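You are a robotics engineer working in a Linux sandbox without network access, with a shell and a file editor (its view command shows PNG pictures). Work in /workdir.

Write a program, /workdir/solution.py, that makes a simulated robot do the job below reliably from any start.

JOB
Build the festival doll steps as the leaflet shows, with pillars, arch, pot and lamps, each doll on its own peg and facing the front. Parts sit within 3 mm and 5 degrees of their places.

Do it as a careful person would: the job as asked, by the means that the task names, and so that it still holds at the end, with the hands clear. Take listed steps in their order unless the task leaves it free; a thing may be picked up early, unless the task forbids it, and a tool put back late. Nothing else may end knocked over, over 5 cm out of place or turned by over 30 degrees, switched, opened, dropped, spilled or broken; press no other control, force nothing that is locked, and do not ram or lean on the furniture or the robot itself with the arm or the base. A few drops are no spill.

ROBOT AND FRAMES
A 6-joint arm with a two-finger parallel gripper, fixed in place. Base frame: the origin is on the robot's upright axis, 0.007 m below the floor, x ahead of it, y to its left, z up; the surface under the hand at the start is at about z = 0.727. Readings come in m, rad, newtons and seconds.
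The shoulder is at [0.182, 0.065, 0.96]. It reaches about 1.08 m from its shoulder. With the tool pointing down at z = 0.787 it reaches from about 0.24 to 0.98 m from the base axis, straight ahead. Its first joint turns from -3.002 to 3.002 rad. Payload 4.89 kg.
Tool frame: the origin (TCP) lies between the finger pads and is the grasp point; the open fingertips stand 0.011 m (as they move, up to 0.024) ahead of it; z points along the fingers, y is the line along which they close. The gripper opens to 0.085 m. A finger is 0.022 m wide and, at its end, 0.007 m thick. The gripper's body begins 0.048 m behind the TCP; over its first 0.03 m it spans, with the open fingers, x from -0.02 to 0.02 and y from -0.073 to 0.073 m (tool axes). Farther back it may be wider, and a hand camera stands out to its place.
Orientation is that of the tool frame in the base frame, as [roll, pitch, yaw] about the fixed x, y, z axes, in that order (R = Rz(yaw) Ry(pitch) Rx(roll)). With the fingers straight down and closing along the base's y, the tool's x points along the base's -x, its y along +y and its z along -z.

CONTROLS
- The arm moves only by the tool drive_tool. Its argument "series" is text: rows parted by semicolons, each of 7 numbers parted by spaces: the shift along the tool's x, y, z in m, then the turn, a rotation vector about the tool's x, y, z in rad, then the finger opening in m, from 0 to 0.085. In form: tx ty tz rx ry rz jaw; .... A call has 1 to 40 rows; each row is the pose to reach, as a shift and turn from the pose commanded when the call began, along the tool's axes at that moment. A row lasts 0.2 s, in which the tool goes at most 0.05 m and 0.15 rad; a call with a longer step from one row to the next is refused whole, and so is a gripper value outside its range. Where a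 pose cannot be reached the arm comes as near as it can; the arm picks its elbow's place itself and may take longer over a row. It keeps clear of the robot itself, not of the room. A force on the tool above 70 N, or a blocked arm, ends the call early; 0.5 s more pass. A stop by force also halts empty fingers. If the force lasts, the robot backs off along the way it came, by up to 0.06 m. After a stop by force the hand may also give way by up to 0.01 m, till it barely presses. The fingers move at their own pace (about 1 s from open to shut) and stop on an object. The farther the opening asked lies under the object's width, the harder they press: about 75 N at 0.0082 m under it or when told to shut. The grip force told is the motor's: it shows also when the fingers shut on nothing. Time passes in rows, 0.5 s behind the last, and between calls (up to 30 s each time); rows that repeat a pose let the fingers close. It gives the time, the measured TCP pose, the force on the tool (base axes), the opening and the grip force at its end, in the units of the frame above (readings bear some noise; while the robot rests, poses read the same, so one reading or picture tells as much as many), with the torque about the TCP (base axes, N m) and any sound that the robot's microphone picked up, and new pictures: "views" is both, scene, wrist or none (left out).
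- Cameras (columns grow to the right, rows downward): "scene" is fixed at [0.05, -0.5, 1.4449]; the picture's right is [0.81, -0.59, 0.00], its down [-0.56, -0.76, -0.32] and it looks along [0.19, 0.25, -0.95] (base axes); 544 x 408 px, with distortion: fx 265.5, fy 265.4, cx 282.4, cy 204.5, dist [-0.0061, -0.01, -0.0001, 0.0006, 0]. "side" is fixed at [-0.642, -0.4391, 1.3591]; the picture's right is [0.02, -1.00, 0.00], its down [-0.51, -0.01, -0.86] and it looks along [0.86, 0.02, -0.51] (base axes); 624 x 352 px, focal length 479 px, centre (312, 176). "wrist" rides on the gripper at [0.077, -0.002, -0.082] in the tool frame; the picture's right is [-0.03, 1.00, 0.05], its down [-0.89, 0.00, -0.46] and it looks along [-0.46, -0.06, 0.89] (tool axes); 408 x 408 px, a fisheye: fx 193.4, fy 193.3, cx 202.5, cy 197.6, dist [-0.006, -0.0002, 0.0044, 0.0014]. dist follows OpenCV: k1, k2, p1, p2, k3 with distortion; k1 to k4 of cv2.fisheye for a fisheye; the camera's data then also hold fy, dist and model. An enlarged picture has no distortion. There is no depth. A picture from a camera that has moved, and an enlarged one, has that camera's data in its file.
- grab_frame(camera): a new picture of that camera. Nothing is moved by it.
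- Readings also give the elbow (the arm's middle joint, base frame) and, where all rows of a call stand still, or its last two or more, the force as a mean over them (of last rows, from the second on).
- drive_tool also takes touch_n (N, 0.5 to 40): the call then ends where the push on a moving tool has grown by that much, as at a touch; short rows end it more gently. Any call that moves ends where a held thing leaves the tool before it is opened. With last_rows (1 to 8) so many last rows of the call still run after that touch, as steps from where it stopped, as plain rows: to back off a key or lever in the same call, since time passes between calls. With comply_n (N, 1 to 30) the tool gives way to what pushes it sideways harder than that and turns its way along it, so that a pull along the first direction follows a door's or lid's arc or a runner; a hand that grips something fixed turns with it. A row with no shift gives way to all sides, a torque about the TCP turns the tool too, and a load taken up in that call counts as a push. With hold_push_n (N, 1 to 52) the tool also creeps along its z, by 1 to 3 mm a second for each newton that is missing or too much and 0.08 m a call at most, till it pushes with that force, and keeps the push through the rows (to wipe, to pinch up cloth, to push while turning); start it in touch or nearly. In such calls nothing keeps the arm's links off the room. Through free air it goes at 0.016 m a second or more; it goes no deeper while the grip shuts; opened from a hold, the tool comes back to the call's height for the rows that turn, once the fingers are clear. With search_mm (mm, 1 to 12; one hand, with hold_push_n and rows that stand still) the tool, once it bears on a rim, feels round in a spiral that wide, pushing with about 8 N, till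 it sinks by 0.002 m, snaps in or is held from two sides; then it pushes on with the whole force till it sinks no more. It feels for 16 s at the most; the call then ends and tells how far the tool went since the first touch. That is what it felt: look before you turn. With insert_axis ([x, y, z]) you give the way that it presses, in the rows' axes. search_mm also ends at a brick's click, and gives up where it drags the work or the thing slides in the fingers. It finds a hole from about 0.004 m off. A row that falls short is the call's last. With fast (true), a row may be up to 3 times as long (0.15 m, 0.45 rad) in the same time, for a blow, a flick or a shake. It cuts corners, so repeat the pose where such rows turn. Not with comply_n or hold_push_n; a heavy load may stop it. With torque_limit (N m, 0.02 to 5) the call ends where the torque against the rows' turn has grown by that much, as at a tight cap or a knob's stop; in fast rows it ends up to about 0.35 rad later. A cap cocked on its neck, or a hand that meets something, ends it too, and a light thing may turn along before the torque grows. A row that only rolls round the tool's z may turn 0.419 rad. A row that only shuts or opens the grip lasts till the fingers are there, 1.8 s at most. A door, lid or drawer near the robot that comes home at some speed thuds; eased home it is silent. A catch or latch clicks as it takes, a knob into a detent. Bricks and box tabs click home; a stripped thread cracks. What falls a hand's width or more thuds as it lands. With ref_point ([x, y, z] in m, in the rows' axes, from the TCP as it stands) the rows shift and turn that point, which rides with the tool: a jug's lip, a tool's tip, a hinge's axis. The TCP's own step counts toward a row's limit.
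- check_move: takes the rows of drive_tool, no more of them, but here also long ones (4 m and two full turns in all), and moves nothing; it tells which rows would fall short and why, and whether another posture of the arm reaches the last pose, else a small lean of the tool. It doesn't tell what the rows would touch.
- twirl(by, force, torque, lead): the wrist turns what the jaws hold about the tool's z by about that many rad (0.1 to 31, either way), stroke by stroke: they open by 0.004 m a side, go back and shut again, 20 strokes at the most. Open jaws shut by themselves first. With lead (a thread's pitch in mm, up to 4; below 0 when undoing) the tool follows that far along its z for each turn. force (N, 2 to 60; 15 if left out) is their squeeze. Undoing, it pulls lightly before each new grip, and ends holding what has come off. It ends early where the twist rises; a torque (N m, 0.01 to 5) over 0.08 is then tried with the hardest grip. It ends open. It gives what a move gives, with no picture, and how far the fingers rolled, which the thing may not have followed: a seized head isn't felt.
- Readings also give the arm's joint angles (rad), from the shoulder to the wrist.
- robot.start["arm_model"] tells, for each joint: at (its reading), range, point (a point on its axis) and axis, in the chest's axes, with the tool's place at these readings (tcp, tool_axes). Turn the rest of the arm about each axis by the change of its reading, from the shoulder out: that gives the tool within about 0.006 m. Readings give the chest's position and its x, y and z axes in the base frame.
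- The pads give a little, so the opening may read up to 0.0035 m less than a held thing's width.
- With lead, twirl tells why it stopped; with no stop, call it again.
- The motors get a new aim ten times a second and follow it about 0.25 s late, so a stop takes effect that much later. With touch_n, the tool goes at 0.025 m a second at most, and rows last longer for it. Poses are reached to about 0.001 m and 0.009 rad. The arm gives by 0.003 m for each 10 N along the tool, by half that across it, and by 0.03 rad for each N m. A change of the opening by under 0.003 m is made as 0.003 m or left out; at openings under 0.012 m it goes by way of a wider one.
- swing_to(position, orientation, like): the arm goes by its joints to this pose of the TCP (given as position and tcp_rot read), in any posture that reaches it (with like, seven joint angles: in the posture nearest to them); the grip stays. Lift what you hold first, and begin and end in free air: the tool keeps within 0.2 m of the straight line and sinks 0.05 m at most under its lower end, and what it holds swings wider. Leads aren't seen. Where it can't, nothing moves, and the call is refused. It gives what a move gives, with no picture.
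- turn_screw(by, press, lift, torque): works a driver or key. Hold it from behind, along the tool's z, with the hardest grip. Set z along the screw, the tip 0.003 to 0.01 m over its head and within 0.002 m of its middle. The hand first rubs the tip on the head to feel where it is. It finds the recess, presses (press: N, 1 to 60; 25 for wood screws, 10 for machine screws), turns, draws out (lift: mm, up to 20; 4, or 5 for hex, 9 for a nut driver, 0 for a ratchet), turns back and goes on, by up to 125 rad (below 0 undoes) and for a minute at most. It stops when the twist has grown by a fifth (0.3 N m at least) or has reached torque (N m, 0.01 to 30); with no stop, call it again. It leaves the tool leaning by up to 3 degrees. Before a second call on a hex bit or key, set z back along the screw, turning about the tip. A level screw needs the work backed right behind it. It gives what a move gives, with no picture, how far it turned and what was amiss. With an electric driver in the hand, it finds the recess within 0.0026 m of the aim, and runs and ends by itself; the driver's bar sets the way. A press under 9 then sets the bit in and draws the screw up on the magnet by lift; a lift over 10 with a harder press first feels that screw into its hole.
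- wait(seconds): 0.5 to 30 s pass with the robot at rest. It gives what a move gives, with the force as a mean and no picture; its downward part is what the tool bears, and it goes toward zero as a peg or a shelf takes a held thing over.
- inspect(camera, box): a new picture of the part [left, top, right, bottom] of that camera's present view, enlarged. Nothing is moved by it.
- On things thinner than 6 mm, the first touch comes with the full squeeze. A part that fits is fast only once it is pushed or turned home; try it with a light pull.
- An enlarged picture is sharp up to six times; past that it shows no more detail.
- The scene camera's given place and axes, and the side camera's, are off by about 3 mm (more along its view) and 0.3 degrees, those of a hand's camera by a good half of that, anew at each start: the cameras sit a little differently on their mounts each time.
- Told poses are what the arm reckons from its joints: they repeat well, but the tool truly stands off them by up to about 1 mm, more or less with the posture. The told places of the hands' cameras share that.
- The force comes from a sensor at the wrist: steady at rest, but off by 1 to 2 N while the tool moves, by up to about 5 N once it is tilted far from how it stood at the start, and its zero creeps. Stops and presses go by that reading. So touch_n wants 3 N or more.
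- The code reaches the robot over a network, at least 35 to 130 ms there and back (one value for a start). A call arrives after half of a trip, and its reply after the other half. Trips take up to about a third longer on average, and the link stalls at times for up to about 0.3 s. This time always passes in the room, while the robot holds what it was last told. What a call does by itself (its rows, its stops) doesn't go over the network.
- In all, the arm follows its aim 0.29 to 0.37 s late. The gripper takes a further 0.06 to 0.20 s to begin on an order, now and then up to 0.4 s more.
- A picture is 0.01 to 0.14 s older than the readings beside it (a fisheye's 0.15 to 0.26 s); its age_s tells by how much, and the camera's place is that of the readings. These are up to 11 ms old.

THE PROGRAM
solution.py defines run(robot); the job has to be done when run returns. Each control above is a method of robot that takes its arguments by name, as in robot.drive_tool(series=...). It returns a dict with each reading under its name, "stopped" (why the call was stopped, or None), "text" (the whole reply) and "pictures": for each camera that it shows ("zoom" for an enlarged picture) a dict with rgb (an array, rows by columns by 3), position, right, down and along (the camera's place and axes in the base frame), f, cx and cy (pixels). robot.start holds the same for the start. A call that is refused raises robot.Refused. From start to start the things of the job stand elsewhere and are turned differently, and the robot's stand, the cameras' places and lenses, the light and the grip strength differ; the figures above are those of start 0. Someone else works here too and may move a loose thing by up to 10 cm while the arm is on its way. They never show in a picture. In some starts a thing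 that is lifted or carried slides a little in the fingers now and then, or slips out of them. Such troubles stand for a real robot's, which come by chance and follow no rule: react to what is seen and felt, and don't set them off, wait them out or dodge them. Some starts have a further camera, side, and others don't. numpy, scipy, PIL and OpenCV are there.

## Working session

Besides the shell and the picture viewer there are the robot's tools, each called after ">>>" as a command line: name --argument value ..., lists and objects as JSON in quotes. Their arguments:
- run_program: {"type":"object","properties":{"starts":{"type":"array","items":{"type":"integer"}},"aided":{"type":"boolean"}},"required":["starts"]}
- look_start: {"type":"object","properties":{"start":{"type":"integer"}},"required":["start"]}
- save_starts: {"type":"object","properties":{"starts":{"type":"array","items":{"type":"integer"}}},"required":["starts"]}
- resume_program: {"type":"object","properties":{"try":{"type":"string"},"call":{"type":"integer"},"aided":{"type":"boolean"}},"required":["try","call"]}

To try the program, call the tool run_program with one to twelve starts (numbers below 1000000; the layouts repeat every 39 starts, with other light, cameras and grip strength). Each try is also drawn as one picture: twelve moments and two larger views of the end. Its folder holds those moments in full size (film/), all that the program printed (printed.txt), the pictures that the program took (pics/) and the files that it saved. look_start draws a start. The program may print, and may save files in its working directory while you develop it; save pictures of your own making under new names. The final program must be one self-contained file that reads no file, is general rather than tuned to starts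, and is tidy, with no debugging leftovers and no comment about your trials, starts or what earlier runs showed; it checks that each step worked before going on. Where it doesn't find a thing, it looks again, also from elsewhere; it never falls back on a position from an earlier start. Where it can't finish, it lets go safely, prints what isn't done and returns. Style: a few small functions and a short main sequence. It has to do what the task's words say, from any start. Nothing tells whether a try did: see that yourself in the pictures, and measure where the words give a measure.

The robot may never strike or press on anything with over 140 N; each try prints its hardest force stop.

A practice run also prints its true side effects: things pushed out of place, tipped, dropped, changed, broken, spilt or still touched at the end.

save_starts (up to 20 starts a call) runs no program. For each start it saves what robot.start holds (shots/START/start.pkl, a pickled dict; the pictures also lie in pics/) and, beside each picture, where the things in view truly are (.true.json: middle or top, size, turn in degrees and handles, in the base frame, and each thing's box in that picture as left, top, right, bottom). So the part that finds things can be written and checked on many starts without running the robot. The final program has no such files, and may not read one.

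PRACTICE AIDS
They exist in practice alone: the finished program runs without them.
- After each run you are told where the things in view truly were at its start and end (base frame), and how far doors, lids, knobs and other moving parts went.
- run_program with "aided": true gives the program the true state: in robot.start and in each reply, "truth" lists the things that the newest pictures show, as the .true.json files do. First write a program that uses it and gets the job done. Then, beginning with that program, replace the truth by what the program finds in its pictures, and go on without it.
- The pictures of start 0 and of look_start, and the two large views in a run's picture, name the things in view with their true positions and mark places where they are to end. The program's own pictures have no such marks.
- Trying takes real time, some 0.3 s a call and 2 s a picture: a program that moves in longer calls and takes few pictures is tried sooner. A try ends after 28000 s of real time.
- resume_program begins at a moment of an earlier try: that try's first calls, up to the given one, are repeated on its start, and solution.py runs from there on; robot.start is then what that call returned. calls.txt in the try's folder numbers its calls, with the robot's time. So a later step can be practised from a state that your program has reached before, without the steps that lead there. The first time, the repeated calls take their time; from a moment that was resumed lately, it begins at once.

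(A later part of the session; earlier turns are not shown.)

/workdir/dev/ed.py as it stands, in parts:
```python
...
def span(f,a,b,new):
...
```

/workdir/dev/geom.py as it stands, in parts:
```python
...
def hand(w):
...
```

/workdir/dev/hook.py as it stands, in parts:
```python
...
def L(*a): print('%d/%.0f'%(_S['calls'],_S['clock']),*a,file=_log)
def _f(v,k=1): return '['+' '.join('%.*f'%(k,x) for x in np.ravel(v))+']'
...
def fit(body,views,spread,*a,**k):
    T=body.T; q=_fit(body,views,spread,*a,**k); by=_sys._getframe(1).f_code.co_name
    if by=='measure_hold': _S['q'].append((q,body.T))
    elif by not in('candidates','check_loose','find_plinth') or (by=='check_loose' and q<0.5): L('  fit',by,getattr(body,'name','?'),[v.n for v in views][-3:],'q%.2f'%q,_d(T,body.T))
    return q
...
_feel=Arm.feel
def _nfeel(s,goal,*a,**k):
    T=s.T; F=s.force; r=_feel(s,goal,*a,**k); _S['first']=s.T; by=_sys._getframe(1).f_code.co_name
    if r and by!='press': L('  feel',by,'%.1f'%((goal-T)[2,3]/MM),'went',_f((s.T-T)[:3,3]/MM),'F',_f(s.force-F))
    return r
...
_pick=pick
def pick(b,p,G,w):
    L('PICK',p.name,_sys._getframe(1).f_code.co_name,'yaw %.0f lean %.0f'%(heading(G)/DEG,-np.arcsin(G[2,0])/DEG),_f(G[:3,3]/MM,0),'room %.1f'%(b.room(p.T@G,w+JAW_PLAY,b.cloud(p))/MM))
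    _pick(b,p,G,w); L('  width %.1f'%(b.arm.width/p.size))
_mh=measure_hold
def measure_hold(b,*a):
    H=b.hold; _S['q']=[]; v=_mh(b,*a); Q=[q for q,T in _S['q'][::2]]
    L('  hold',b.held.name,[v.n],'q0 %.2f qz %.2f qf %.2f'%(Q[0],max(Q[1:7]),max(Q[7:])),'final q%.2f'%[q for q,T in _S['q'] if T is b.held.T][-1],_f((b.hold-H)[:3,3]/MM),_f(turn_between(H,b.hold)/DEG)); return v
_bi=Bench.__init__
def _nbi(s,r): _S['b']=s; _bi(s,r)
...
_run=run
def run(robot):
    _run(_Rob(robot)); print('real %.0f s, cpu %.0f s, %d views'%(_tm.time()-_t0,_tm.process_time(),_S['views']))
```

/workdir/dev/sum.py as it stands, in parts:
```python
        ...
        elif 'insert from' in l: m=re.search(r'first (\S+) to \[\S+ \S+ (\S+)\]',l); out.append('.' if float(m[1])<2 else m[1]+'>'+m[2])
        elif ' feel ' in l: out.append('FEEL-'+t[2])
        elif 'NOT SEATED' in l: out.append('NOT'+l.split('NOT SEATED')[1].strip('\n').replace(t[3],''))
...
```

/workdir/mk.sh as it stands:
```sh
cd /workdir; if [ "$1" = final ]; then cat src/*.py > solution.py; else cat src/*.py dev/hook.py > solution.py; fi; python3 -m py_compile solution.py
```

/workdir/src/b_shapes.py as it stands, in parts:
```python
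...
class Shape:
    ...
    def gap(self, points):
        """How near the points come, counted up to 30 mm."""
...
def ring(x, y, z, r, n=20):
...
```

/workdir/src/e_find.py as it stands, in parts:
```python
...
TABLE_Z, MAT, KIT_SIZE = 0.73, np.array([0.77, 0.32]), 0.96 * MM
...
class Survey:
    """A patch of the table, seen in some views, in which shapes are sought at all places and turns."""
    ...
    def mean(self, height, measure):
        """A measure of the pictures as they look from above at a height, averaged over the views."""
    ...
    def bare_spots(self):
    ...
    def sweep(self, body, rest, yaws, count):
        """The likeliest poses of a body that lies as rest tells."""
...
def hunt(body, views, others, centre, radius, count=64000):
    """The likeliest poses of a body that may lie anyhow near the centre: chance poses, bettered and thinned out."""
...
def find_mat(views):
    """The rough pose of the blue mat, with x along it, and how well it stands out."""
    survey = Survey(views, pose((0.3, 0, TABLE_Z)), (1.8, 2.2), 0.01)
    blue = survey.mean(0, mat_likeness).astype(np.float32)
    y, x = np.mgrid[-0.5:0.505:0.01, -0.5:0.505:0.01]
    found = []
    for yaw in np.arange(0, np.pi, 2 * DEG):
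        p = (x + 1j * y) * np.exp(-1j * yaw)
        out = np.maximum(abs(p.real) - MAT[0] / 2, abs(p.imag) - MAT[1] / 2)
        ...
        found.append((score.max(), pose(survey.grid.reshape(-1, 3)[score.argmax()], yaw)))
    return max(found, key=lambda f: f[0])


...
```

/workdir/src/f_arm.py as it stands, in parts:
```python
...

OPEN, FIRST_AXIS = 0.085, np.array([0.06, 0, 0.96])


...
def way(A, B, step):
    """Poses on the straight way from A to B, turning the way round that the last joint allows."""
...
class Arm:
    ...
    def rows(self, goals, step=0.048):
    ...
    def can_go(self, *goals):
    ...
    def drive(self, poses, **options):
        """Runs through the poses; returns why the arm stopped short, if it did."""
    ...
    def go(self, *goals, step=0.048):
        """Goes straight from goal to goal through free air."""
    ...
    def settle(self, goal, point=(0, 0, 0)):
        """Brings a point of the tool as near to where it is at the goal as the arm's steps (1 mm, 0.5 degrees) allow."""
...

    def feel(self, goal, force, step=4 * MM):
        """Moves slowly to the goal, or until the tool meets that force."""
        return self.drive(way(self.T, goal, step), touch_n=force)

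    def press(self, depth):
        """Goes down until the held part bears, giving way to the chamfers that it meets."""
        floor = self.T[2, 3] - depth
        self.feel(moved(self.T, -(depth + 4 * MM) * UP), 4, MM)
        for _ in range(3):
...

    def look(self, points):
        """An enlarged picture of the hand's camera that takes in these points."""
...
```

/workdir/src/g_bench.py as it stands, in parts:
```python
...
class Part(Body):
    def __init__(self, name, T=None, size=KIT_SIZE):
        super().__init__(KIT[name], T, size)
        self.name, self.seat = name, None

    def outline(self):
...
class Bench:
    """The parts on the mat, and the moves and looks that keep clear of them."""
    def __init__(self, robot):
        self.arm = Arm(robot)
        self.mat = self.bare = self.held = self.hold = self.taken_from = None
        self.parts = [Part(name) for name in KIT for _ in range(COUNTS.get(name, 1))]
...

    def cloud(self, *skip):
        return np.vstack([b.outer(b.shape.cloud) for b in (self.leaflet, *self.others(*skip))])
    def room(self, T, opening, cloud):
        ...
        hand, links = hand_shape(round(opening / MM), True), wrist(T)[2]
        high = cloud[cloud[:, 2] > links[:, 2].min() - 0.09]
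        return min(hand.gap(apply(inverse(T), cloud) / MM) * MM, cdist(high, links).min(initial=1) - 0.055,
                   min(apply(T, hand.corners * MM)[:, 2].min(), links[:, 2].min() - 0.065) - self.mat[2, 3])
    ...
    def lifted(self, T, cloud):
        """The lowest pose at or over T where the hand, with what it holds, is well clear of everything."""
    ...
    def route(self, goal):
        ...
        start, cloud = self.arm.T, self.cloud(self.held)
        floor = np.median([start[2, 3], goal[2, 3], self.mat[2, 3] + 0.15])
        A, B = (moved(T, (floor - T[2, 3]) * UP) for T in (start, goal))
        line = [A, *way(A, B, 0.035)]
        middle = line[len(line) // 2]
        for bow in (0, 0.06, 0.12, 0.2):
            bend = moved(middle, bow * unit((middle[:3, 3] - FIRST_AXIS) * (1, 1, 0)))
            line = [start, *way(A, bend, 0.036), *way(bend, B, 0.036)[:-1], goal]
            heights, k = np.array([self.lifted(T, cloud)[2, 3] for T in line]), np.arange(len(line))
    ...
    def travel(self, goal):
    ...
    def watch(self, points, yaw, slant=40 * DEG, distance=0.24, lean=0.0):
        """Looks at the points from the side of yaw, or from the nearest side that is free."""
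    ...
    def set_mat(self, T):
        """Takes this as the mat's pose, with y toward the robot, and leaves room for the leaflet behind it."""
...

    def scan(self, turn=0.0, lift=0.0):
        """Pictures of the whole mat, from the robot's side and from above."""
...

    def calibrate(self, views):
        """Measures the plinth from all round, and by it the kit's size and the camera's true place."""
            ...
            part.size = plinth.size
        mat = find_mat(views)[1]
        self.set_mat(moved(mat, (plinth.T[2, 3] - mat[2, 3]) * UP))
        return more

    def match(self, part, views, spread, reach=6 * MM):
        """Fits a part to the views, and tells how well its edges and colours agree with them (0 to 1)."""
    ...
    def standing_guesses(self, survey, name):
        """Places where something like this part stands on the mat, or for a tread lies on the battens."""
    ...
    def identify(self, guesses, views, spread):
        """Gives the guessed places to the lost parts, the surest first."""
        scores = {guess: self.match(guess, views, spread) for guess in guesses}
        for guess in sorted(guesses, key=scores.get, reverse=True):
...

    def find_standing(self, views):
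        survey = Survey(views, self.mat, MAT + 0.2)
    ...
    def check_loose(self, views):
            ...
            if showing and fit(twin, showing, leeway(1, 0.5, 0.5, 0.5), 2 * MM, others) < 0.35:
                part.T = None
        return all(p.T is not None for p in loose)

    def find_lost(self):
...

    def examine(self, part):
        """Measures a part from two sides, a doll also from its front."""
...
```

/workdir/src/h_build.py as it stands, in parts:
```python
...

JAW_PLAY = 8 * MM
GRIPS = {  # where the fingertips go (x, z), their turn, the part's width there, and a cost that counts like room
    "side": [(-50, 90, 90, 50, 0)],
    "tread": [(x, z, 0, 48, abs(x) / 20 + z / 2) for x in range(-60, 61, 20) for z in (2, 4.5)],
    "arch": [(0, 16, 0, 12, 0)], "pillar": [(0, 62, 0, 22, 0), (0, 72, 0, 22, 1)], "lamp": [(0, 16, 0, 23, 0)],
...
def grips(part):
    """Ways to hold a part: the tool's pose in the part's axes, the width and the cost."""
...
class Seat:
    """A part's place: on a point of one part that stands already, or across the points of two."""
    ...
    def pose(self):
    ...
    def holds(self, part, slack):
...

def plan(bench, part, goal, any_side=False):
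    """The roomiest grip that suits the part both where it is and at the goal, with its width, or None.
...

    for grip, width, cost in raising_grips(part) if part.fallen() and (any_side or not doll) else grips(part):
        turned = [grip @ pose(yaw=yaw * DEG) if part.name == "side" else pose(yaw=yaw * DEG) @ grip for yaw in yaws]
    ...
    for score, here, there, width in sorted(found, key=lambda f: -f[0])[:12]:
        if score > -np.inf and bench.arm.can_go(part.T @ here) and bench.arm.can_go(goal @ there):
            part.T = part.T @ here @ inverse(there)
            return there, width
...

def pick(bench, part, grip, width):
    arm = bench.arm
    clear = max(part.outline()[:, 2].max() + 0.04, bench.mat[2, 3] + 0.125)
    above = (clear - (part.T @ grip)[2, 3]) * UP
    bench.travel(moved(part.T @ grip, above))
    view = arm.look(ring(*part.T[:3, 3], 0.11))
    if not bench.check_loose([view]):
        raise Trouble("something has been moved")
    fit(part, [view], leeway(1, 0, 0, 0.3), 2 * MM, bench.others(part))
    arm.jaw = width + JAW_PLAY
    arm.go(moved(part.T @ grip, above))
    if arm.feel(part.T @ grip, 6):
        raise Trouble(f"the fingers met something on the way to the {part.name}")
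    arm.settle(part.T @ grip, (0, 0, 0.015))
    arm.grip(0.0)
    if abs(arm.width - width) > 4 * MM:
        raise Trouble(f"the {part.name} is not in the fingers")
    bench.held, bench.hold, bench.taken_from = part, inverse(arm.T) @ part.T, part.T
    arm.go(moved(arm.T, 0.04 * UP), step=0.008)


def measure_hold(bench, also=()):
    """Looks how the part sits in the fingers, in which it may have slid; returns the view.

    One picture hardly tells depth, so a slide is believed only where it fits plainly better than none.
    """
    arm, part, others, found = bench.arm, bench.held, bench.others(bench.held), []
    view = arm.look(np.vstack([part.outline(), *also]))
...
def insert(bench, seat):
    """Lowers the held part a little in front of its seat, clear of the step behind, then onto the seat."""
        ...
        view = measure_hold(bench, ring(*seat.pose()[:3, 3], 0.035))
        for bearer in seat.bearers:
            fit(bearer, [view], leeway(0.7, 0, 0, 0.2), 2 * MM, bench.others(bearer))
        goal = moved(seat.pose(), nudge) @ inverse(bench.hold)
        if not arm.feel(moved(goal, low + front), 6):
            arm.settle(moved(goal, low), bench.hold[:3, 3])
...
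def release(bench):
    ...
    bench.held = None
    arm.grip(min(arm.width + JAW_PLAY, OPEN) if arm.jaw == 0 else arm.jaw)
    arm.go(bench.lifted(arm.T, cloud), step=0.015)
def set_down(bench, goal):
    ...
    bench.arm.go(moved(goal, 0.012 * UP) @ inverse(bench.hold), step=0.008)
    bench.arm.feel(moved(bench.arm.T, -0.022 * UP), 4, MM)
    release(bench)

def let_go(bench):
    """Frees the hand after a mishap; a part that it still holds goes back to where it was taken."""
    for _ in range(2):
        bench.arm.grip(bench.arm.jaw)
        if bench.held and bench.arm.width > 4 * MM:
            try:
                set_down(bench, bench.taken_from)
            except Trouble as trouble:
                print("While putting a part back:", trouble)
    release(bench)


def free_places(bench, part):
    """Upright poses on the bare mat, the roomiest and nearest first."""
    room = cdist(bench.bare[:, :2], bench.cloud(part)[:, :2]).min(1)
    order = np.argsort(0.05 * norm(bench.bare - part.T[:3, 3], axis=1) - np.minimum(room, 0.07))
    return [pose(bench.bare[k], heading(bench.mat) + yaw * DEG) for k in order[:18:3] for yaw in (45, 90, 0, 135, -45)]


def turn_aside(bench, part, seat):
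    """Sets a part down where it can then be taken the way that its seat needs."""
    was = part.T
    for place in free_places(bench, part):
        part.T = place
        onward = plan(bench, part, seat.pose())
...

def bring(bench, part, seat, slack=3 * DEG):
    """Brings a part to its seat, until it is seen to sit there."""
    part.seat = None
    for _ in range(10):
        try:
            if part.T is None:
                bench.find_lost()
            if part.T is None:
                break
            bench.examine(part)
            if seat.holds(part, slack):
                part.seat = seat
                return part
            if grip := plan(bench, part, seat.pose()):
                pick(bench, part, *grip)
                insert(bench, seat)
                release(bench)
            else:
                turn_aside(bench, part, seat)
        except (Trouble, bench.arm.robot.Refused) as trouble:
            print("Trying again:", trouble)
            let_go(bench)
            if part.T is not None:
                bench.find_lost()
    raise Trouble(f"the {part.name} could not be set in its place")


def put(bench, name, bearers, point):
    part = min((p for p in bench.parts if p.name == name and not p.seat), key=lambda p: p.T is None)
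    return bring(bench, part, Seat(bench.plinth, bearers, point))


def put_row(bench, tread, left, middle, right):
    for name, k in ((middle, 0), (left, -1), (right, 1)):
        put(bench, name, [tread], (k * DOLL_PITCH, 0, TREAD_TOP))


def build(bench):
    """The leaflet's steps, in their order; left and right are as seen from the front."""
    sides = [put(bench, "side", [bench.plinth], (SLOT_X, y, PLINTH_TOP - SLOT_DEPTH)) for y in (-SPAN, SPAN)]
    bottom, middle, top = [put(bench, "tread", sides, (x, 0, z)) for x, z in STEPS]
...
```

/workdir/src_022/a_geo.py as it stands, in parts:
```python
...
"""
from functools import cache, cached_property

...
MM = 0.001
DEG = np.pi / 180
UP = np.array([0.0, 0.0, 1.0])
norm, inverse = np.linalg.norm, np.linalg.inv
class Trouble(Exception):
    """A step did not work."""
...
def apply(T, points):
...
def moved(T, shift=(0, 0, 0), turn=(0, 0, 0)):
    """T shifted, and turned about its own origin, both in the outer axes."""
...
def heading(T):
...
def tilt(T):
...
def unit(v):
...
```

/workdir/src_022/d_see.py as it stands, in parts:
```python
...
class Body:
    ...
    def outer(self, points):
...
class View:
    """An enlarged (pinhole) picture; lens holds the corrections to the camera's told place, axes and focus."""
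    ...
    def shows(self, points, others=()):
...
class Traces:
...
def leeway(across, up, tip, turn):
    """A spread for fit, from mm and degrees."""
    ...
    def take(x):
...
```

View /workdir/v/a.png

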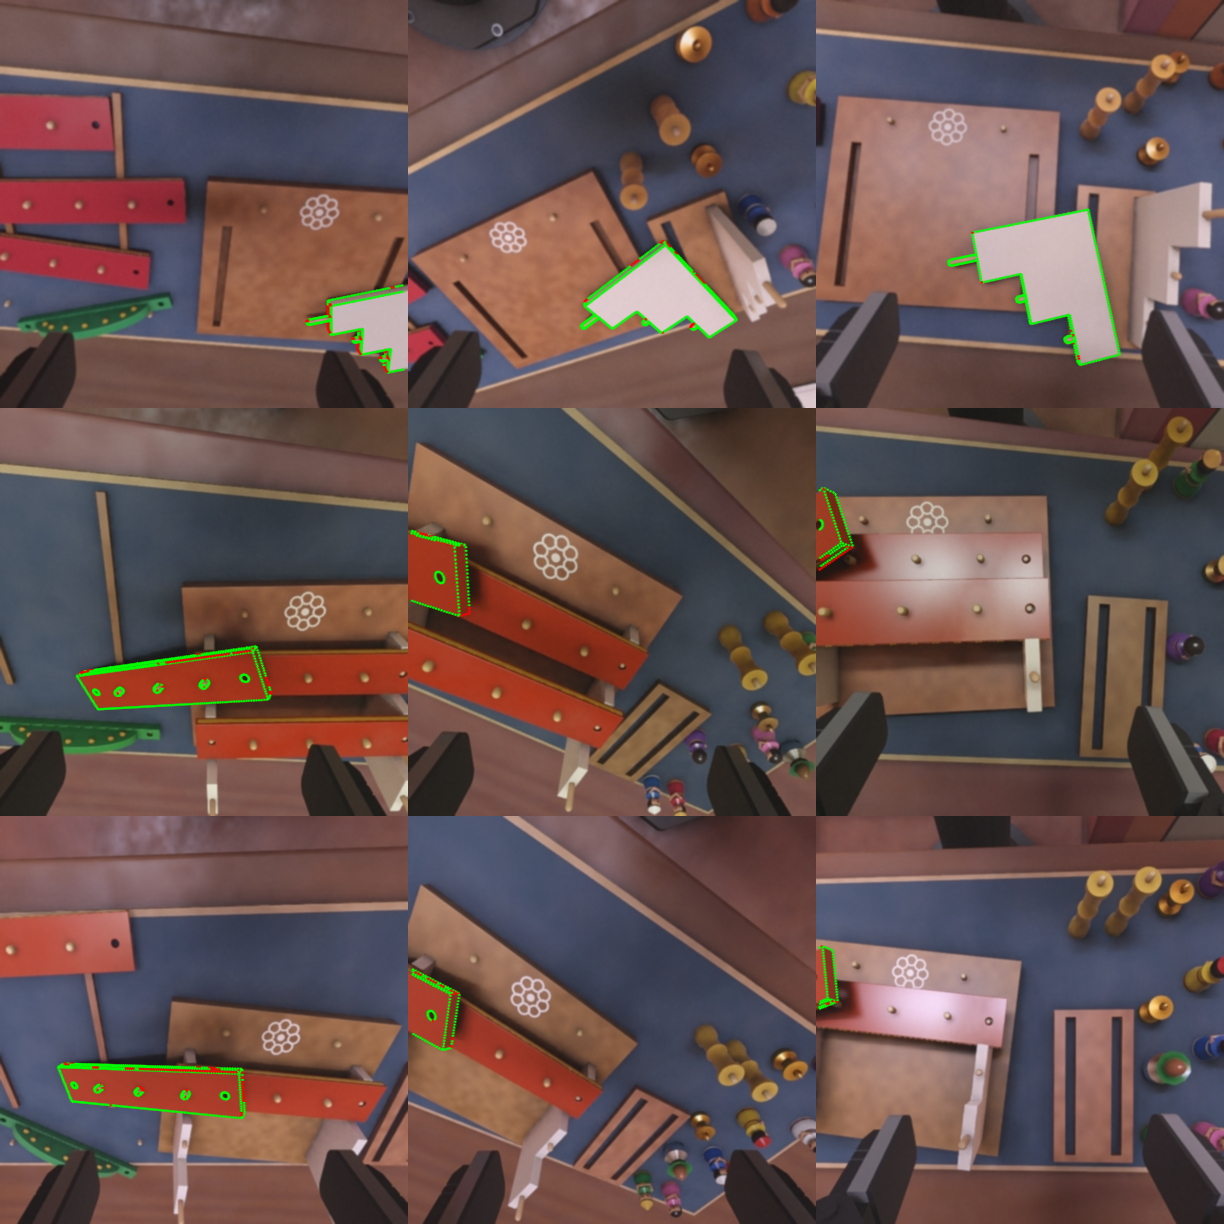

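```bash
cd /workdir && cat > /tmp/e2.py <<'E'
from dev.ed import *
G,H,A='g_bench','h_build','f_arm'
sub(G,'''        self.name, self.seat = name, None
''','''        self.name, self.seat, self.last = name, None, None

    def lose(self):
        self.T, self.last = None, self.outer(self.shape.box.mean(0))
''')
sub(G,"self.mat = self.bare = self.held","self.mat = self.held")
sub(G,'''    def cloud(self, *skip):''','''    def lost(self):
        return [part for part in self.parts if part.T is None]

    def cloud(self, *skip):''')
sub(G,'''        high = cloud[cloud[:, 2] > links[:, 2].min() - 0.09]
        return min(hand.gap(apply(inverse(T), cloud) / MM) * MM, cdist(high, links).min(initial=1) - 0.055,''',
'''        high = cloud[cloud[:, 2] > links[:, 2].min() - 0.12]
        return min(hand.gap(apply(inverse(T), cloud) / MM) * MM, (cdist(high, links) - LINK_RADII).min(initial=1),''')
sub(A,'''OPEN, FIRST_AXIS = 0.085, np.array([0.06, 0, 0.96])
''','''OPEN, FIRST_AXIS, LINK_RADII = 0.085, np.array([0.06, 0, 0.96]), (0.06, 0.06, 0.065, 0.075, 0.09)
''')
span(A,'    def feel(','    def press(','''    def feel(self, *goals, force=6, step=4 * MM):
        """Goes slowly from goal to goal, or until the tool meets that force."""
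        return self.drive(self.rows(goals, step), touch_n=force)

''')
sub(A,"* UP), 4, MM)","* UP), force=4, step=MM)")
span(G,'        floor = np.median','        for bow in','''        floor = np.median([start[2, 3], goal[2, 3], self.mat[2, 3] + 0.15])
        if self.lost():
            floor = max(floor, self.mat[2, 3] + 0.27)
        A, B = (moved(T, (floor - T[2, 3]) * UP) for T in (start, goal))
        straight = [A, *way(A, B, 0.035)]
        middle = straight[len(straight) // 2]
''')
span(G,'    def scan(','    def calibrate(','''    def stations(self):
        return list(apply(self.mat, [(x, 0, 0) for x in (-0.29, -0.1, 0.1, 0.29)]))

    def scan(self, places, turns):
        """Pictures of the table round these places: at a slant from the robot's side, so turned, and for 0 from above."""
        self.arm.jaw = OPEN
        return [self.watch(ring(x, y, self.mat[2, 3], 0.19), heading(self.mat) + (90 + turn) * DEG,
                           (25 if turn else -5) * DEG, 0.37, (10 if turn else -15) * DEG)
                for turn in turns for x, y, _ in places[::1 if turn else -1]]

    def find_plinth(self, views):
        """The plinth as these views show it, or None."""
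        survey, found = Survey(views, self.mat, MAT + 0.14, 4 * MM), [(0.6, None)]
        for quarter in range(4):
            for T in survey.sweep(self.plinth, pose(), (90 * quarter + np.arange(0, 90, 3)) * DEG, 1):
                plinth = Part("plinth", T, self.plinth.size)
                found.append((fit(plinth, views, leeway(5, 8, 0, 3) + [0.03] + [0] * 7, 12 * MM, lens=self.arm.lens),
                              plinth))
        return max(found, key=lambda f: f[0])[1]

''')
sub(G,'''        mat = find_mat(views)[1]
        self.set_mat(moved(mat, (plinth.T[2, 3] - mat[2, 3]) * UP))
        return more
''','''        mat = find_mat(views)
        self.set_mat(moved(mat, (plinth.T[2, 3] - mat[2, 3]) * UP))
''')
sub('e_find',"with x along it, and how well it stands out.","with x along it.")
sub('e_find',"    return max(found, key=lambda f: f[0])\n","    return max(found, key=lambda f: f[0])[1]\n")
sub(G,'''the surest first."""
        scores = {guess: self.match(guess, views, spread) for guess in guesses}''','''the surest first, and in doubt the right way up."""
        scores = {guess: self.match(guess, views, spread) * (1 + 0.05 * guess.T[2, 2]) for guess in guesses}''')
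span(G,'    def find_standing(','    def examine(','''    def find_standing(self, survey):
        for kind in ("side", "tread", "arch", None):
            lost = [p for p in self.lost() if (p.name if p.shape.boxes else None) == kind]
            guesses = [g for name in sorted({p.name for p in lost}) for g in self.standing_guesses(survey, name)]
            self.identify(guesses, survey.views, leeway(4, 1, 3 * (kind == "tread"), 2))
            if kind == "side" and sum(p.T is not None for p in lost) == 2:
                self.rack.T = moved(lost[0].T, (lost[1].T - lost[0].T)[:3, 3] / 2)

    def take_stock(self):
        """Finds the mat, the plinth on it, and then the loose parts."""
        views = []
        for turn in (30, 60, 45):
            scene = self.arm.robot.grab_frame(camera="scene")["pictures"]["scene"]
            self.set_mat(find_mat([View(scene), *views]))
            views = self.scan(self.stations(), (-turn, 0, turn))
            if plinth := self.find_plinth(views):
                self.plinth.T, self.plinth.size = plinth.T, plinth.size
                self.calibrate(views)
                self.find_standing(Survey(views, self.mat, MAT + 0.2))
                return self.find_lost()
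        raise Trouble("the plinth was not found")

    def missing(self, views):
        """The loose parts that these views should show, and don't."""
        gone = []
        for part in self.parts[1:]:
            if part.T is not None and not part.seat:
                others, twin = self.others(part), Part(part.name, part.T, part.size)
                showing = [view for view in views if view.shows(part.outer(part.shape.cloud[::7]), others).mean() > 0.6]
                if showing and fit(twin, showing, leeway(1, 0.5, 0.5, 0.5), 2 * MM, others) < 0.35:
                    gone.append(part)
        return gone

    def search(self, place):
        """Looks for the lost parts round a place, where they may stand or lie anyhow."""
        views, centre = self.scan([place], (-90, -40, 0, 40, 90)), np.r_[place[:2], self.mat[2, 3]]
        for part in self.missing(views):
            part.lose()
        survey, guesses = Survey(views, pose(centre), (0.4, 0.4)), []
        for part in self.lost():
            guesses += self.standing_guesses(survey, part.name)
            guesses += [Part(part.name, T, part.size) for T in hunt(part, views, self.others(), centre, 0.16)]
        self.identify(guesses, views, leeway(4, 4, 4, 4))

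    def find_lost(self):
        """Searches where the lost parts were last, then all over the mat, then farther off."""
        last = [part.last for part in self.lost() if part.last is not None]
        for place in last + self.stations() + [p for at in last for p in ring(*at, 0.16, 5)[1:]]:
            if self.lost():
                with suppress(Trouble):
                    self.search(place)

    def follow_plinth(self):
        """Looks whether the plinth has been moved, with all that is built on it."""
        plinth = Part("plinth", self.plinth.T, self.plinth.size)
        views = self.scan([plinth.T[:3, 3]], (-60, 0, 60))
        if fit(plinth, views, leeway(3, 0, 0, 1), 8 * MM, self.others(self.plinth)) < 0.5:
            plinth = self.find_plinth(views) or self.plinth
        shift = plinth.T @ inverse(self.plinth.T)
        for part in self.parts:
            if part.seat or part is self.plinth:
                part.T = shift @ part.T

''')
sub('a_geo',"from functools","from contextlib import suppress\nfrom functools")
sub(G,'''< 0.4:
                part.T = None
''','''< 0.5:
                part.lose()
''')
sub(H,"JAW_PLAY = 8 * MM\n","JAW_PLAY, SQUEEZE = 8 * MM, 10 * MM\n")
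sub(H,"abs(x) / 20 + z / 2) for x in range(-60, 61, 20) for z in (2, 4.5)]","abs(x) / 10 + 1.5 * z) for x in range(-60, 61, 20) for z in (-5, -2, 2, 4.5)]")
span(H,'def pick(','def measure_hold(','''def pick(bench, part, grip, width):
    """Takes the part, after a last look at it and at its neighbours."""
    arm, near = bench.arm, approach(part.T @ grip, 0.04)
    clear = max(part.outline()[:, 2].max() + 0.04, bench.mat[2, 3] + 0.125, near[2, 3])
    above = bench.lifted(moved(near, (clear - near[2, 3]) * UP), bench.cloud(part))
    bench.travel(above)
    view = arm.look(ring(*part.T[:3, 3], 0.11))
    for doubtful in bench.missing([view]):
        bench.examine(doubtful)
        bench.travel(above)
    fit(part, [view], leeway(1, 0, 0, 0.3), 2 * MM, bench.others(part))
    arm.grip(width + JAW_PLAY)
    goal = part.T @ grip
    if not arm.feel(approach(goal, 0.04), goal):
        arm.settle(goal, (0, 0, 0.015))
    elif norm((arm.T - goal)[:3, 3]) < 6 * MM:
        arm.go(approach(arm.T, 4 * MM))
    else:
        raise Trouble(f"the fingers met something on the way to the {part.name}")
    arm.grip(max(width - SQUEEZE, 0))
    if abs(arm.width - width) > 4 * MM:
        raise Trouble(f"the {part.name} is not in the fingers")
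    bench.held, bench.hold, bench.taken_from = part, inverse(arm.T) @ part.T, part.T
    arm.go(moved(arm.T, 0.04 * UP), step=0.008)


''')
sub(H,'def plan(','''def approach(T, distance):
    """The tool's pose so far before a grip: as nearly over it as the lie of the fingers allows."""
    return moved(T, distance * unit(UP - T[:3, 1] * T[2, 1]))


def plan(''')
sub(H,'''        if score > -np.inf and bench.arm.can_go(part.T @ here) and bench.arm.can_go(goal @ there):
''','''        if score > -np.inf and free(part.T @ here, width) and free(goal @ there, width):
''')
sub(H,'''    for grip, width, cost in raising''','''    def free(T, width):
        rooms = [bench.room(approach(T, distance), width + JAW_PLAY, cloud) for distance in (0.02, 0.04, 0.07, 0.1)]
        return min(rooms) > 0 and bench.arm.can_go(T)

    for grip, width, cost in raising''')
sub(H,'''        for bearer in seat.bearers:
            fit(bearer, [view], leeway(0.7, 0, 0, 0.2), 2 * MM, bench.others(bearer))
''','''        if 0 < max([fit(b, [view], leeway(0.7, 0, 0, 0.2), 2 * MM, bench.others(b)) for b in seat.bearers]) < 0.3:
            raise Trouble(f"the seat of the {bench.held.name} is not where it was")
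''')
sub(H,"low + front), 6):","low + front)):")
sub(H,"-0.022 * UP), 4, MM)","-0.022 * UP), force=4, step=MM)")
sub(H,"min(arm.width + JAW_PLAY, OPEN) if arm.jaw == 0 else arm.jaw)","min(arm.width + JAW_PLAY, OPEN) if arm.squeezes() else arm.jaw)")
sub(A,'''    def look(self''','''    def squeezes(self):
        return self.width > self.jaw + 2.5 * MM

    def look(self''')
span(H,'def let_go(','def turn_aside(','''def let_go(bench):
    """Frees the hand after a mishap; a part that it still holds goes back to where it was taken."""
    for _ in range(2):
        bench.arm.grip(bench.arm.jaw)
        if bench.held and bench.arm.squeezes():
            try:
                set_down(bench, bench.taken_from)
            except Trouble as trouble:
                print("While putting a part back:", trouble)
    dropped = bench.held
    release(bench)
    if dropped:
        dropped.lose()


def free_places(bench, part):
    """Upright poses on the bare mat, the roomiest and nearest first."""
    bare = Survey(bench.scan(bench.stations(), [0]), bench.mat, MAT).bare_spots()
    room = cdist(bare[:, :2], bench.cloud(part)[:, :2]).min(1)
    order = np.argsort(0.05 * norm(bare - part.T[:3, 3], axis=1) - np.minimum(room, 0.07))
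    return [pose(bare[k], heading(bench.mat) + yaw * DEG) for k in order[:18:3] for yaw in (45, 90, 0, 135, -45)]


''')
sub(H,'''            if part.T is None:
                bench.find_lost()
            if part.T is None:
                break
''','''            if attempt:
                bench.find_lost()
            if part.T is None:
                break
''')
span(H,'def bring(','def put_row(','''def bring(bench, part, seat, slack=3 * DEG):
    """Brings a part to its seat, until it is seen to sit there."""
    part.seat = None
    if part.T is None:
        bench.find_lost()
    for _ in range(10):
        if part.T is None:
            raise Trouble(f"the {part.name} was not found")
        try:
            bench.examine(part)
            if seat.holds(part, slack):
                part.seat = seat
                return part
            if grip := plan(bench, part, seat.pose()):
                pick(bench, part, *grip)
                insert(bench, seat)
                release(bench)
            else:
                turn_aside(bench, part, seat)
        except (Trouble, bench.arm.robot.Refused) as trouble:
            print("Trying again:", trouble)
            let_go(bench)
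            bench.find_lost()
            bench.follow_plinth()
    raise Trouble(f"the {part.name} could not be set in its place")


def put(bench, name, bearers, point):
    """Sets the loose part of that name which is easiest to take."""
    def ease(part):
        if part.T is None:
            return -1
        cloud = bench.cloud(part)
        return max(min(bench.room(part.T @ G, width + JAW_PLAY, cloud), 2 * MM) - cost for G, width, cost in grips(part))

    part = max((p for p in bench.parts if p.name == name and not p.seat), key=ease)
    return bring(bench, part, Seat(bench.plinth, bearers, point))


''')
span(H,'def run(',None,'''def check(bench):
    """Looks once more at the parts that bear no others, and sets right any that has shifted."""
    for part in bench.parts[1:]:
        if not any(part in other.seat.bearers for other in bench.parts[1:]):
            bring(bench, part, part.seat, 4 * DEG)


def run(robot):
    bench = Bench(robot)
    try:
        bench.take_stock()
        build(bench)
        check(bench)
        print("The doll steps are built.")
    except (Trouble, robot.Refused) as trouble:
        print(f"Not finished: {trouble}. Not in place:", ", ".join(p.name for p in bench.parts[1:] if not p.seat))
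''')
sub('dev/hook.py',"by not in('candidates','check_loose','find_plinth') or (by=='check_loose' and q<0.5)","by not in('match','missing','find_plinth','find_facing') or (by=='missing' and q<0.45)")
sub('dev/hook.py',"def _nfeel(s,goal,*a,**k):\n    T=s.T; F=s.force; r=_feel(s,goal,*a,**k);","def _nfeel(s,*a,**k):\n    T=s.T; F=s.force; goal=a[-1]; r=_feel(s,*a,**k);")
sub('dev/hook.py',"_bi=Bench.__init__","""_id=Bench.identify
def _nid(s,G,V,sp):
    lost=s.lost(); _id(s,G,V,sp)
    if _sys._getframe(1).f_code.co_name=='search': L('SEARCH',[v.n for v in V][:1],*[p.name+('?' if p.T is None else '%s tilt %.0f m%.2f'%(_f(p.outer(p.shape.box.mean(0)),3),tilt(p.T)/DEG,s.match(p,V,sp))) for p in lost])
Bench.identify=_nid
_bi=Bench.__init__""")
sub('dev/sum.py',"        elif ' feel '","        elif 'SEARCH' in l or 'INJECT' in l: out.append(' '.join(t[1:]))\n        elif ' feel '")
E
./py /tmp/e2.py && sh mk.sh && grep -h "fit examine" runs/027_start1{21,23,25,31,32,38}/log.txt | grep -o "examine [a-z]* \[.*\] q0\.[0-6]." | awk '{print $2,$NF}' | sort -k2 | head -12 | tr '\n' ' '; echo; grep -h "fit insert" runs/02[27]*/log.txt | grep -o "insert [a-z]* \[.*\] q0\.[0-6]." | awk '{print $2,$NF}' | sort -k2 | head -12 | tr '\n' ' '; python3 --version
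```

```text
purple q0.22 green q0.69 orange q0.69 red q0.69 
pillar q0.00 pillar q0.00 pillar q0.00 pillar q0.00 pillar q0.00 pillar q0.00 pillar q0.00 pillar q0.00 pillar q0.00 pillar q0.00 pillar q0.00 pillar q0.00 Python 3.13.15
```

```bash
cd /workdir && cat > /tmp/e3.py <<'E'
from dev.ed import *
H='h_build'
sub(H,'''    part.seat = None
    if part.T is None:
        bench.find_lost()
    for _ in range(10):
        if part.T is None:
            raise Trouble(f"the {part.name} was not found")
        try:
            bench.examine(part)
''','''    part.seat, upset = None, part.T is None
    for _ in range(10):
        try:
            if upset:
                let_go(bench)
                bench.find_lost()
                bench.follow_plinth()
                upset = False
            if part.T is None:
                break
            bench.examine(part)
''')
sub(H,'''            let_go(bench)
            bench.find_lost()
            bench.follow_plinth()
    raise Trouble(f"the {part.name} could not be set in its place")''','''            upset = True
    raise Trouble(f"the {part.name} " + ("was not found" if part.T is None else "could not be set in its place"))''')
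sub(H,'''        print(f"Not finished''','''        with suppress(Trouble, robot.Refused):
            if bench.mat is not None:
                let_go(bench)
        print(f"Not finished''')
E
./py /tmp/e3.py && sh mk.sh; grep -h -o "stopped in row [0-9]*: the held" runs/0*/log.txt
```

```text
stopped in row 26: the held
stopped in row 26: the held
stopped in row 10: the held
stopped in row 9: the held
stopped in row 14: the held
stopped in row 23: the held
```

>>> run_program --starts '[48,129,137,127,140,141]' --aided true

```text
start 48: the program ran to its end; ended at 1249 s after 774 calls; force stops 0; side effects: none; picture: runs/028_start48/film.png
truly, at the start (base frame, m): doll steps plinth middle [0.435, -0.338, 0.733], turned -135.0 degrees; white stepped side middle [0.58, -0.268, 0.791], turned 43.0 degrees; white stepped side middle [0.614, -0.236, 0.791], turned 43.0 degrees; red tread middle [0.118, -0.451, 0.736], turned 46.0 degrees; red tread middle [0.217, -0.455, 0.736], turned 49.0 degrees; red tread middle [0.241, -0.533, 0.736], turned 39.0 degrees; gold pillar middle [0.477, -0.172, 0.766], turned 35.0 degrees; gold pillar middle [0.487, -0.116, 0.766], turned -126.0 degrees; green arch middle [0.322, -0.572, 0.742], turned 61.0 degrees; white doll middle [0.6, 0.02, 0.744], turned 152.0 degrees; orange doll middle [0.53, -0.021, 0.746], turned 121.0 degrees; purple doll middle [0.723, -0.178, 0.744], turned 88.0 degrees; blue doll middle [0.606, -0.174, 0.748], turned 72.0 degrees; pink doll middle [0.681, -0.213, 0.747], turned -157.0 degrees; yellow doll middle [0.593, -0.063, 0.748], turned -117.0 degrees; red doll middle [0.682, -0.147, 0.752], turned 163.0 degrees
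truly, at the end (base frame, m): doll steps plinth middle [0.435, -0.338, 0.733], turned -135.0 degrees; white stepped side middle [0.51, -0.287, 0.797], turned -135.0 degrees; white stepped side middle [0.383, -0.413, 0.797], turned -136.0 degrees; red tread middle [0.48, -0.383, 0.849], turned 45.0 degrees; red tread middle [0.414, -0.316, 0.774], turned 45.0 degrees; red tread middle [0.446, -0.35, 0.812], turned 45.0 degrees; gold pillar middle [0.416, -0.447, 0.896], turned 12.0 degrees; gold pillar middle [0.543, -0.32, 0.896], turned -135.0 degrees; green arch middle [0.48, -0.383, 0.955], turned 44.0 degrees; white doll middle [0.452, -0.279, 0.798], turned -135.0 degrees; orange doll middle [0.415, -0.316, 0.801], turned -136.0 degrees; purple doll middle [0.378, -0.352, 0.798], turned -136.0 degrees; blue doll middle [0.482, -0.313, 0.841], turned -134.0 degrees; pink doll middle [0.446, -0.35, 0.84], turned -135.0 degrees; yellow doll middle [0.409, -0.386, 0.841], turned -136.0 degrees; red doll middle [0.517, -0.347, 0.882], turned -136.0 degrees
Trying again: the purple is not where it was
The doll steps are built.
real 1532 s, cpu 155 s, 188 views

start 129: the program ran to its end; ended at 146 s after 115 calls; force stops 0; side effects: none; picture: runs/028_start129/film.png
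truly, at the start (base frame, m): doll steps plinth middle [0.392, -0.326, 0.749], turned -126.0 degrees; white stepped side middle [0.555, -0.237, 0.811], turned 48.0 degrees; white stepped side middle [0.588, -0.2, 0.811], turned 48.0 degrees; red tread middle [0.106, -0.433, 0.753], turned 57.0 degrees; red tread middle [0.169, -0.47, 0.753], turned 51.0 degrees; red tread middle [0.243, -0.524, 0.753], turned 59.0 degrees; gold pillar middle [0.431, -0.116, 0.784], turned -82.0 degrees; gold pillar middle [0.421, -0.069, 0.784], turned 112.0 degrees; green arch middle [0.297, -0.591, 0.759], turned 48.0 degrees; white doll middle [0.553, 0.067, 0.761], turned -92.0 degrees; orange doll middle [0.517, 0.015, 0.764], turned -10.0 degrees; purple doll middle [0.583, -0.151, 0.761], turned 119.0 degrees; blue doll middle [0.672, -0.216, 0.766], turned -154.0 degrees; pink doll middle [0.585, -0.059, 0.765], turned 29.0 degrees; yellow doll middle [0.622, -0.092, 0.766], turned -158.0 degrees; red doll middle [0.69, -0.179, 0.77], turned -32.0 degrees
truly, at the end (base frame, m): doll steps plinth middle [0.392, -0.326, 0.749], turned -126.0 degrees; white stepped side middle [0.555, -0.237, 0.811], turned 48.0 degrees; white stepped side middle [0.588, -0.2, 0.811], turned 48.0 degrees; red tread middle [0.106, -0.433, 0.753], turned 57.0 degrees; red tread middle [0.169, -0.47, 0.753], turned 51.0 degrees; red tread middle [0.243, -0.524, 0.753], turned 59.0 degrees; gold pillar middle [0.431, -0.116, 0.784], turned -82.0 degrees; gold pillar middle [0.421, -0.069, 0.784], turned 112.0 degrees; green arch middle [0.297, -0.591, 0.759], turned 48.0 degrees; white doll middle [0.553, 0.067, 0.761], turned -92.0 degrees; orange doll middle [0.517, 0.015, 0.764], turned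 -10.0 degrees; purple doll middle [0.583, -0.151, 0.761], turned 119.0 degrees; blue doll middle [0.672, -0.216, 0.766], turned -154.0 degrees; pink doll middle [0.585, -0.059, 0.765], turned 29.0 degrees; yellow doll middle [0.622, -0.092, 0.766], turned -158.0 degrees; red doll middle [0.69, -0.179, 0.77], turned -32.0 degrees
Not finished: the plinth was not found. Not in place: side, side, tread, tread, tread, arch, pillar, pillar, lamp, lamp, pot, red, green, blue, yellow, pink, orange, white, purple
real 135 s, cpu 8 s, 40 views

start 137: the program ran to its end; ended at 1140 s after 737 calls; force stops 0; side effects: none; picture: runs/028_start137/film.png
truly, at the start (base frame, m): doll steps plinth middle [0.323, -0.445, 0.742], turned -147.0 degrees; white stepped side middle [0.488, -0.363, 0.802], turned 40.0 degrees; white stepped side middle [0.525, -0.332, 0.802], turned 40.0 degrees; red tread middle [0.031, -0.471, 0.746], turned 41.0 degrees; red tread middle [0.083, -0.539, 0.746], turned 40.0 degrees; red tread middle [0.112, -0.608, 0.746], turned -148.0 degrees; gold pillar middle [0.387, -0.226, 0.777], turned 66.0 degrees; gold pillar middle [0.415, -0.2, 0.777], turned 91.0 degrees; green arch middle [0.184, -0.674, 0.752], turned -175.0 degrees; white doll middle [0.563, -0.125, 0.754], turned 7.0 degrees; orange doll middle [0.531, -0.081, 0.756], turned -108.0 degrees; purple doll middle [0.467, -0.104, 0.754], turned 40.0 degrees; blue doll middle [0.573, -0.241, 0.759], turned -163.0 degrees; pink doll middle [0.631, -0.312, 0.757], turned -62.0 degrees; yellow doll middle [0.519, -0.191, 0.759], turned 159.0 degrees; red doll middle [0.611, -0.228, 0.763], turned 136.0 degrees
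truly, at the end (base frame, m): doll steps plinth middle [0.323, -0.445, 0.742], turned -147.0 degrees; white stepped side middle [0.255, -0.508, 0.808], turned -147.0 degrees; white stepped side middle [0.409, -0.41, 0.808], turned -147.0 degrees; red tread middle [0.307, -0.419, 0.785], turned 32.0 degrees; red tread middle [0.358, -0.5, 0.862], turned 32.0 degrees; red tread middle [0.332, -0.459, 0.823], turned -148.0 degrees; gold pillar middle [0.436, -0.451, 0.91], turned 89.0 degrees; gold pillar middle [0.28, -0.549, 0.91], turned 63.0 degrees; green arch middle [0.358, -0.499, 0.97], turned -147.0 degrees; white doll middle [0.351, -0.39, 0.809], turned -147.0 degrees; orange doll middle [0.306, -0.419, 0.812], turned -147.0 degrees; purple doll middle [0.262, -0.448, 0.809], turned -147.0 degrees; blue doll middle [0.377, -0.431, 0.853], turned -147.0 degrees; pink doll middle [0.332, -0.46, 0.852], turned -148.0 degrees; yellow doll middle [0.287, -0.488, 0.853], turned -147.0 degrees; red doll middle [0.402, -0.472, 0.895], turned -148.0 degrees
The doll steps are built.
real 1508 s, cpu 147 s, 179 views

start 127: the program ran to its end; ended at 1129 s after 730 calls; force stops 0; side effects: none; picture: runs/028_start127/film.png
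truly, at the start (base frame, m): doll steps plinth middle [0.32, -0.326, 0.75], turned -151.0 degrees; white stepped side middle [0.462, -0.256, 0.808], turned 47.0 degrees; white stepped side middle [0.494, -0.221, 0.808], turned 47.0 degrees; red tread middle [0.038, -0.43, 0.753], turned 47.0 degrees; red tread middle [0.092, -0.48, 0.753], turned -129.0 degrees; red tread middle [0.131, -0.53, 0.753], turned 49.0 degrees; gold pillar middle [0.359, -0.148, 0.783], turned -36.0 degrees; gold pillar middle [0.367, -0.079, 0.783], turned -77.0 degrees; green arch middle [0.21, -0.589, 0.759], turned 47.0 degrees; white doll middle [0.5, -0.024, 0.76], turned 25.0 degrees; orange doll middle [0.436, 0.017, 0.763], turned 114.0 degrees; purple doll middle [0.465, -0.067, 0.76], turned -72.0 degrees; blue doll middle [0.529, -0.116, 0.765], turned 77.0 degrees; pink doll middle [0.48, -0.165, 0.764], turned 167.0 degrees; yellow doll middle [0.567, -0.071, 0.765], turned -128.0 degrees; red doll middle [0.387, -0.048, 0.769], turned -142.0 degrees
truly, at the end (base frame, m): doll steps plinth middle [0.32, -0.326, 0.75], turned -151.0 degrees; white stepped side middle [0.249, -0.384, 0.814], turned -151.0 degrees; white stepped side middle [0.406, -0.297, 0.814], turned -151.0 degrees; red tread middle [0.304, -0.299, 0.791], turned 29.0 degrees; red tread middle [0.327, -0.341, 0.829], turned -151.0 degrees; red tread middle [0.35, -0.382, 0.867], turned 29.0 degrees; gold pillar middle [0.429, -0.338, 0.913], turned -35.0 degrees; gold pillar middle [0.272, -0.425, 0.913], turned -116.0 degrees; green arch middle [0.35, -0.382, 0.972], turned 29.0 degrees; white doll middle [0.349, -0.274, 0.815], turned -151.0 degrees; orange doll middle [0.304, -0.3, 0.818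], turned -150.0 degrees; purple doll middle [0.258, -0.324, 0.815], turned -151.0 degrees; blue doll middle [0.373, -0.316, 0.858], turned -152.0 degrees; pink doll middle [0.328, -0.341, 0.857], turned -150.0 degrees; yellow doll middle [0.282, -0.366, 0.858], turned -150.0 degrees; red doll middle [0.396, -0.357, 0.899], turned -151.0 degrees
The doll steps are built.
real 1419 s, cpu 141 s, 178 views

start 140: the program ran to its end; ended at 1531 s after 919 calls; force stops 0; side effects: none; picture: runs/028_start140/film.png
truly, at the start (base frame, m): doll steps plinth middle [0.446, -0.344, 0.749], turned -134.0 degrees; white stepped side middle [0.587, -0.269, 0.809], turned 45.0 degrees; white stepped side middle [0.621, -0.235, 0.809], turned 45.0 degrees; red tread middle [0.097, -0.461, 0.753], turned 29.0 degrees; red tread middle [0.193, -0.484, 0.753], turned 38.0 degrees; red tread middle [0.258, -0.516, 0.753], turned 42.0 degrees; gold pillar middle [0.459, -0.15, 0.783], turned 79.0 degrees; gold pillar middle [0.475, -0.121, 0.783], turned -178.0 degrees; green arch middle [0.277, -0.662, 0.759], turned -106.0 degrees; white doll middle [0.71, -0.113, 0.76], turned 89.0 degrees; orange doll middle [0.596, 0.026, 0.763], turned -8.0 degrees; purple doll middle [0.736, -0.187, 0.76], turned 177.0 degrees; blue doll middle [0.527, -0.024, 0.765], turned -79.0 degrees; yellow doll middle [0.616, -0.064, 0.765], turned -152.0 degrees; red doll middle [0.703, -0.256, 0.769], turned -75.0 degrees; silver toy pot middle [0.638, -0.03, 0.766], turned -20.0 degrees
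truly, at the end (base frame, m): doll steps plinth middle [0.446, -0.345, 0.749], turned -134.0 degrees; white stepped side middle [0.395, -0.422, 0.815], turned -134.0 degrees; white stepped side middle [0.522, -0.291, 0.815], turned -134.0 degrees; red tread middle [0.424, -0.324, 0.792], turned 46.0 degrees; red tread middle [0.457, -0.357, 0.83], turned 46.0 degrees; red tread middle [0.493, -0.39, 0.868], turned 45.0 degrees; gold pillar middle [0.557, -0.325, 0.916], turned 130.0 degrees; gold pillar middle [0.429, -0.456, 0.916], turned 151.0 degrees; green arch middle [0.492, -0.391, 0.976], turned -134.0 degrees; white doll middle [0.461, -0.287, 0.816], turned -133.0 degrees; orange doll middle [0.457, -0.357, 0.857], turned -135.0 degrees; purple doll middle [0.387, -0.363, 0.816], turned -134.0 degrees; blue doll middle [0.494, -0.319, 0.86], turned -134.0 degrees; pink doll middle [0.424, -0.324, 0.82], turned -134.0 degrees; yellow doll middle [0.42, -0.394, 0.86], turned -135.0 degrees; red doll middle [0.53, -0.353, 0.902], turned -134.0 degrees
Trying again: the orange does not go home
The doll steps are built.
real 2093 s, cpu 192 s, 225 views

start 141: the program ran to its end; ended at 1221 s after 612 calls; force stops 0; side effects: none; picture: runs/028_start141/film.png
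truly, at the start (base frame, m): doll steps plinth middle [0.326, -0.295, 0.733], turned -141.0 degrees; white stepped side middle [0.472, -0.211, 0.794], turned 52.0 degrees; white stepped side middle [0.502, -0.172, 0.794], turned 52.0 degrees; red tread middle [0.038, -0.439, 0.737], turned 54.0 degrees; red tread middle [0.097, -0.464, 0.737], turned 53.0 degrees; red tread middle [0.162, -0.511, 0.737], turned 52.0 degrees; gold pillar middle [0.356, -0.114, 0.768], turned 164.0 degrees; gold pillar middle [0.361, -0.051, 0.768], turned 163.0 degrees; green arch middle [0.237, -0.576, 0.743], turned 52.0 degrees; white doll middle [0.493, -0.115, 0.744], turned 116.0 degrees; orange doll middle [0.408, 0.021, 0.747], turned 46.0 degrees; purple doll middle [0.534, -0.004, 0.744], turned -141.0 degrees; blue doll middle [0.588, -0.189, 0.75], turned 16.0 degrees; pink doll middle [0.432, 0.091, 0.748], turned -140.0 degrees; yellow doll middle [0.536, -0.046, 0.75], turned 32.0 degrees; red doll middle [0.445, -0.093, 0.754], turned 59.0 degrees
truly, at the end (base frame, m): doll steps plinth middle [0.326, -0.295, 0.733], turned -141.0 degrees; white stepped side middle [0.264, -0.366, 0.8], turned -141.0 degrees; white stepped side middle [0.41, -0.25, 0.8], turned -141.0 degrees; red tread middle [0.336, -0.308, 0.816], turned 39.0 degrees; red tread middle [0.367, -0.346, 0.855], turned 38.0 degrees; red tread middle [0.306, -0.27, 0.776], turned 38.0 degrees; gold pillar middle [0.294, -0.405, 0.903], turned 131.0 degrees; gold pillar middle [0.44, -0.288, 0.903], turned 151.0 degrees; green arch middle [0.367, -0.348, 0.965], turned 39.0 degrees; white doll middle [0.493, -0.115, 0.744], turned 116.0 degrees; orange doll middle [0.438, -0.022, 0.747],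 turned 46.0 degrees; purple doll middle [0.534, -0.004, 0.744], turned -141.0 degrees; blue doll middle [0.379, -0.274, 0.846], turned -141.0 degrees; pink doll middle [0.337, -0.307, 0.845], turned -140.0 degrees; yellow doll middle [0.294, -0.341, 0.846], turned -140.0 degrees; red doll middle [0.41, -0.312, 0.889], turned -142.0 degrees
Trying again: the orange is not in the fingers
Trying again: the orange is not where it was
Trying again: there is no free place to look from
Trying again: there is no free place to look from
Trying again: there is no free place to look from
Trying again: there is no free place to look from
Trying again: there is no free place to look from
Trying again: there is no free place to look from
Trying again: there is no free place to look from
Trying again: there is no free place to look from
Not finished: the orange was not found. Not in place: lamp, lamp, orange, white, purple
real 3010 s, cpu 1751 s, 134 views
```

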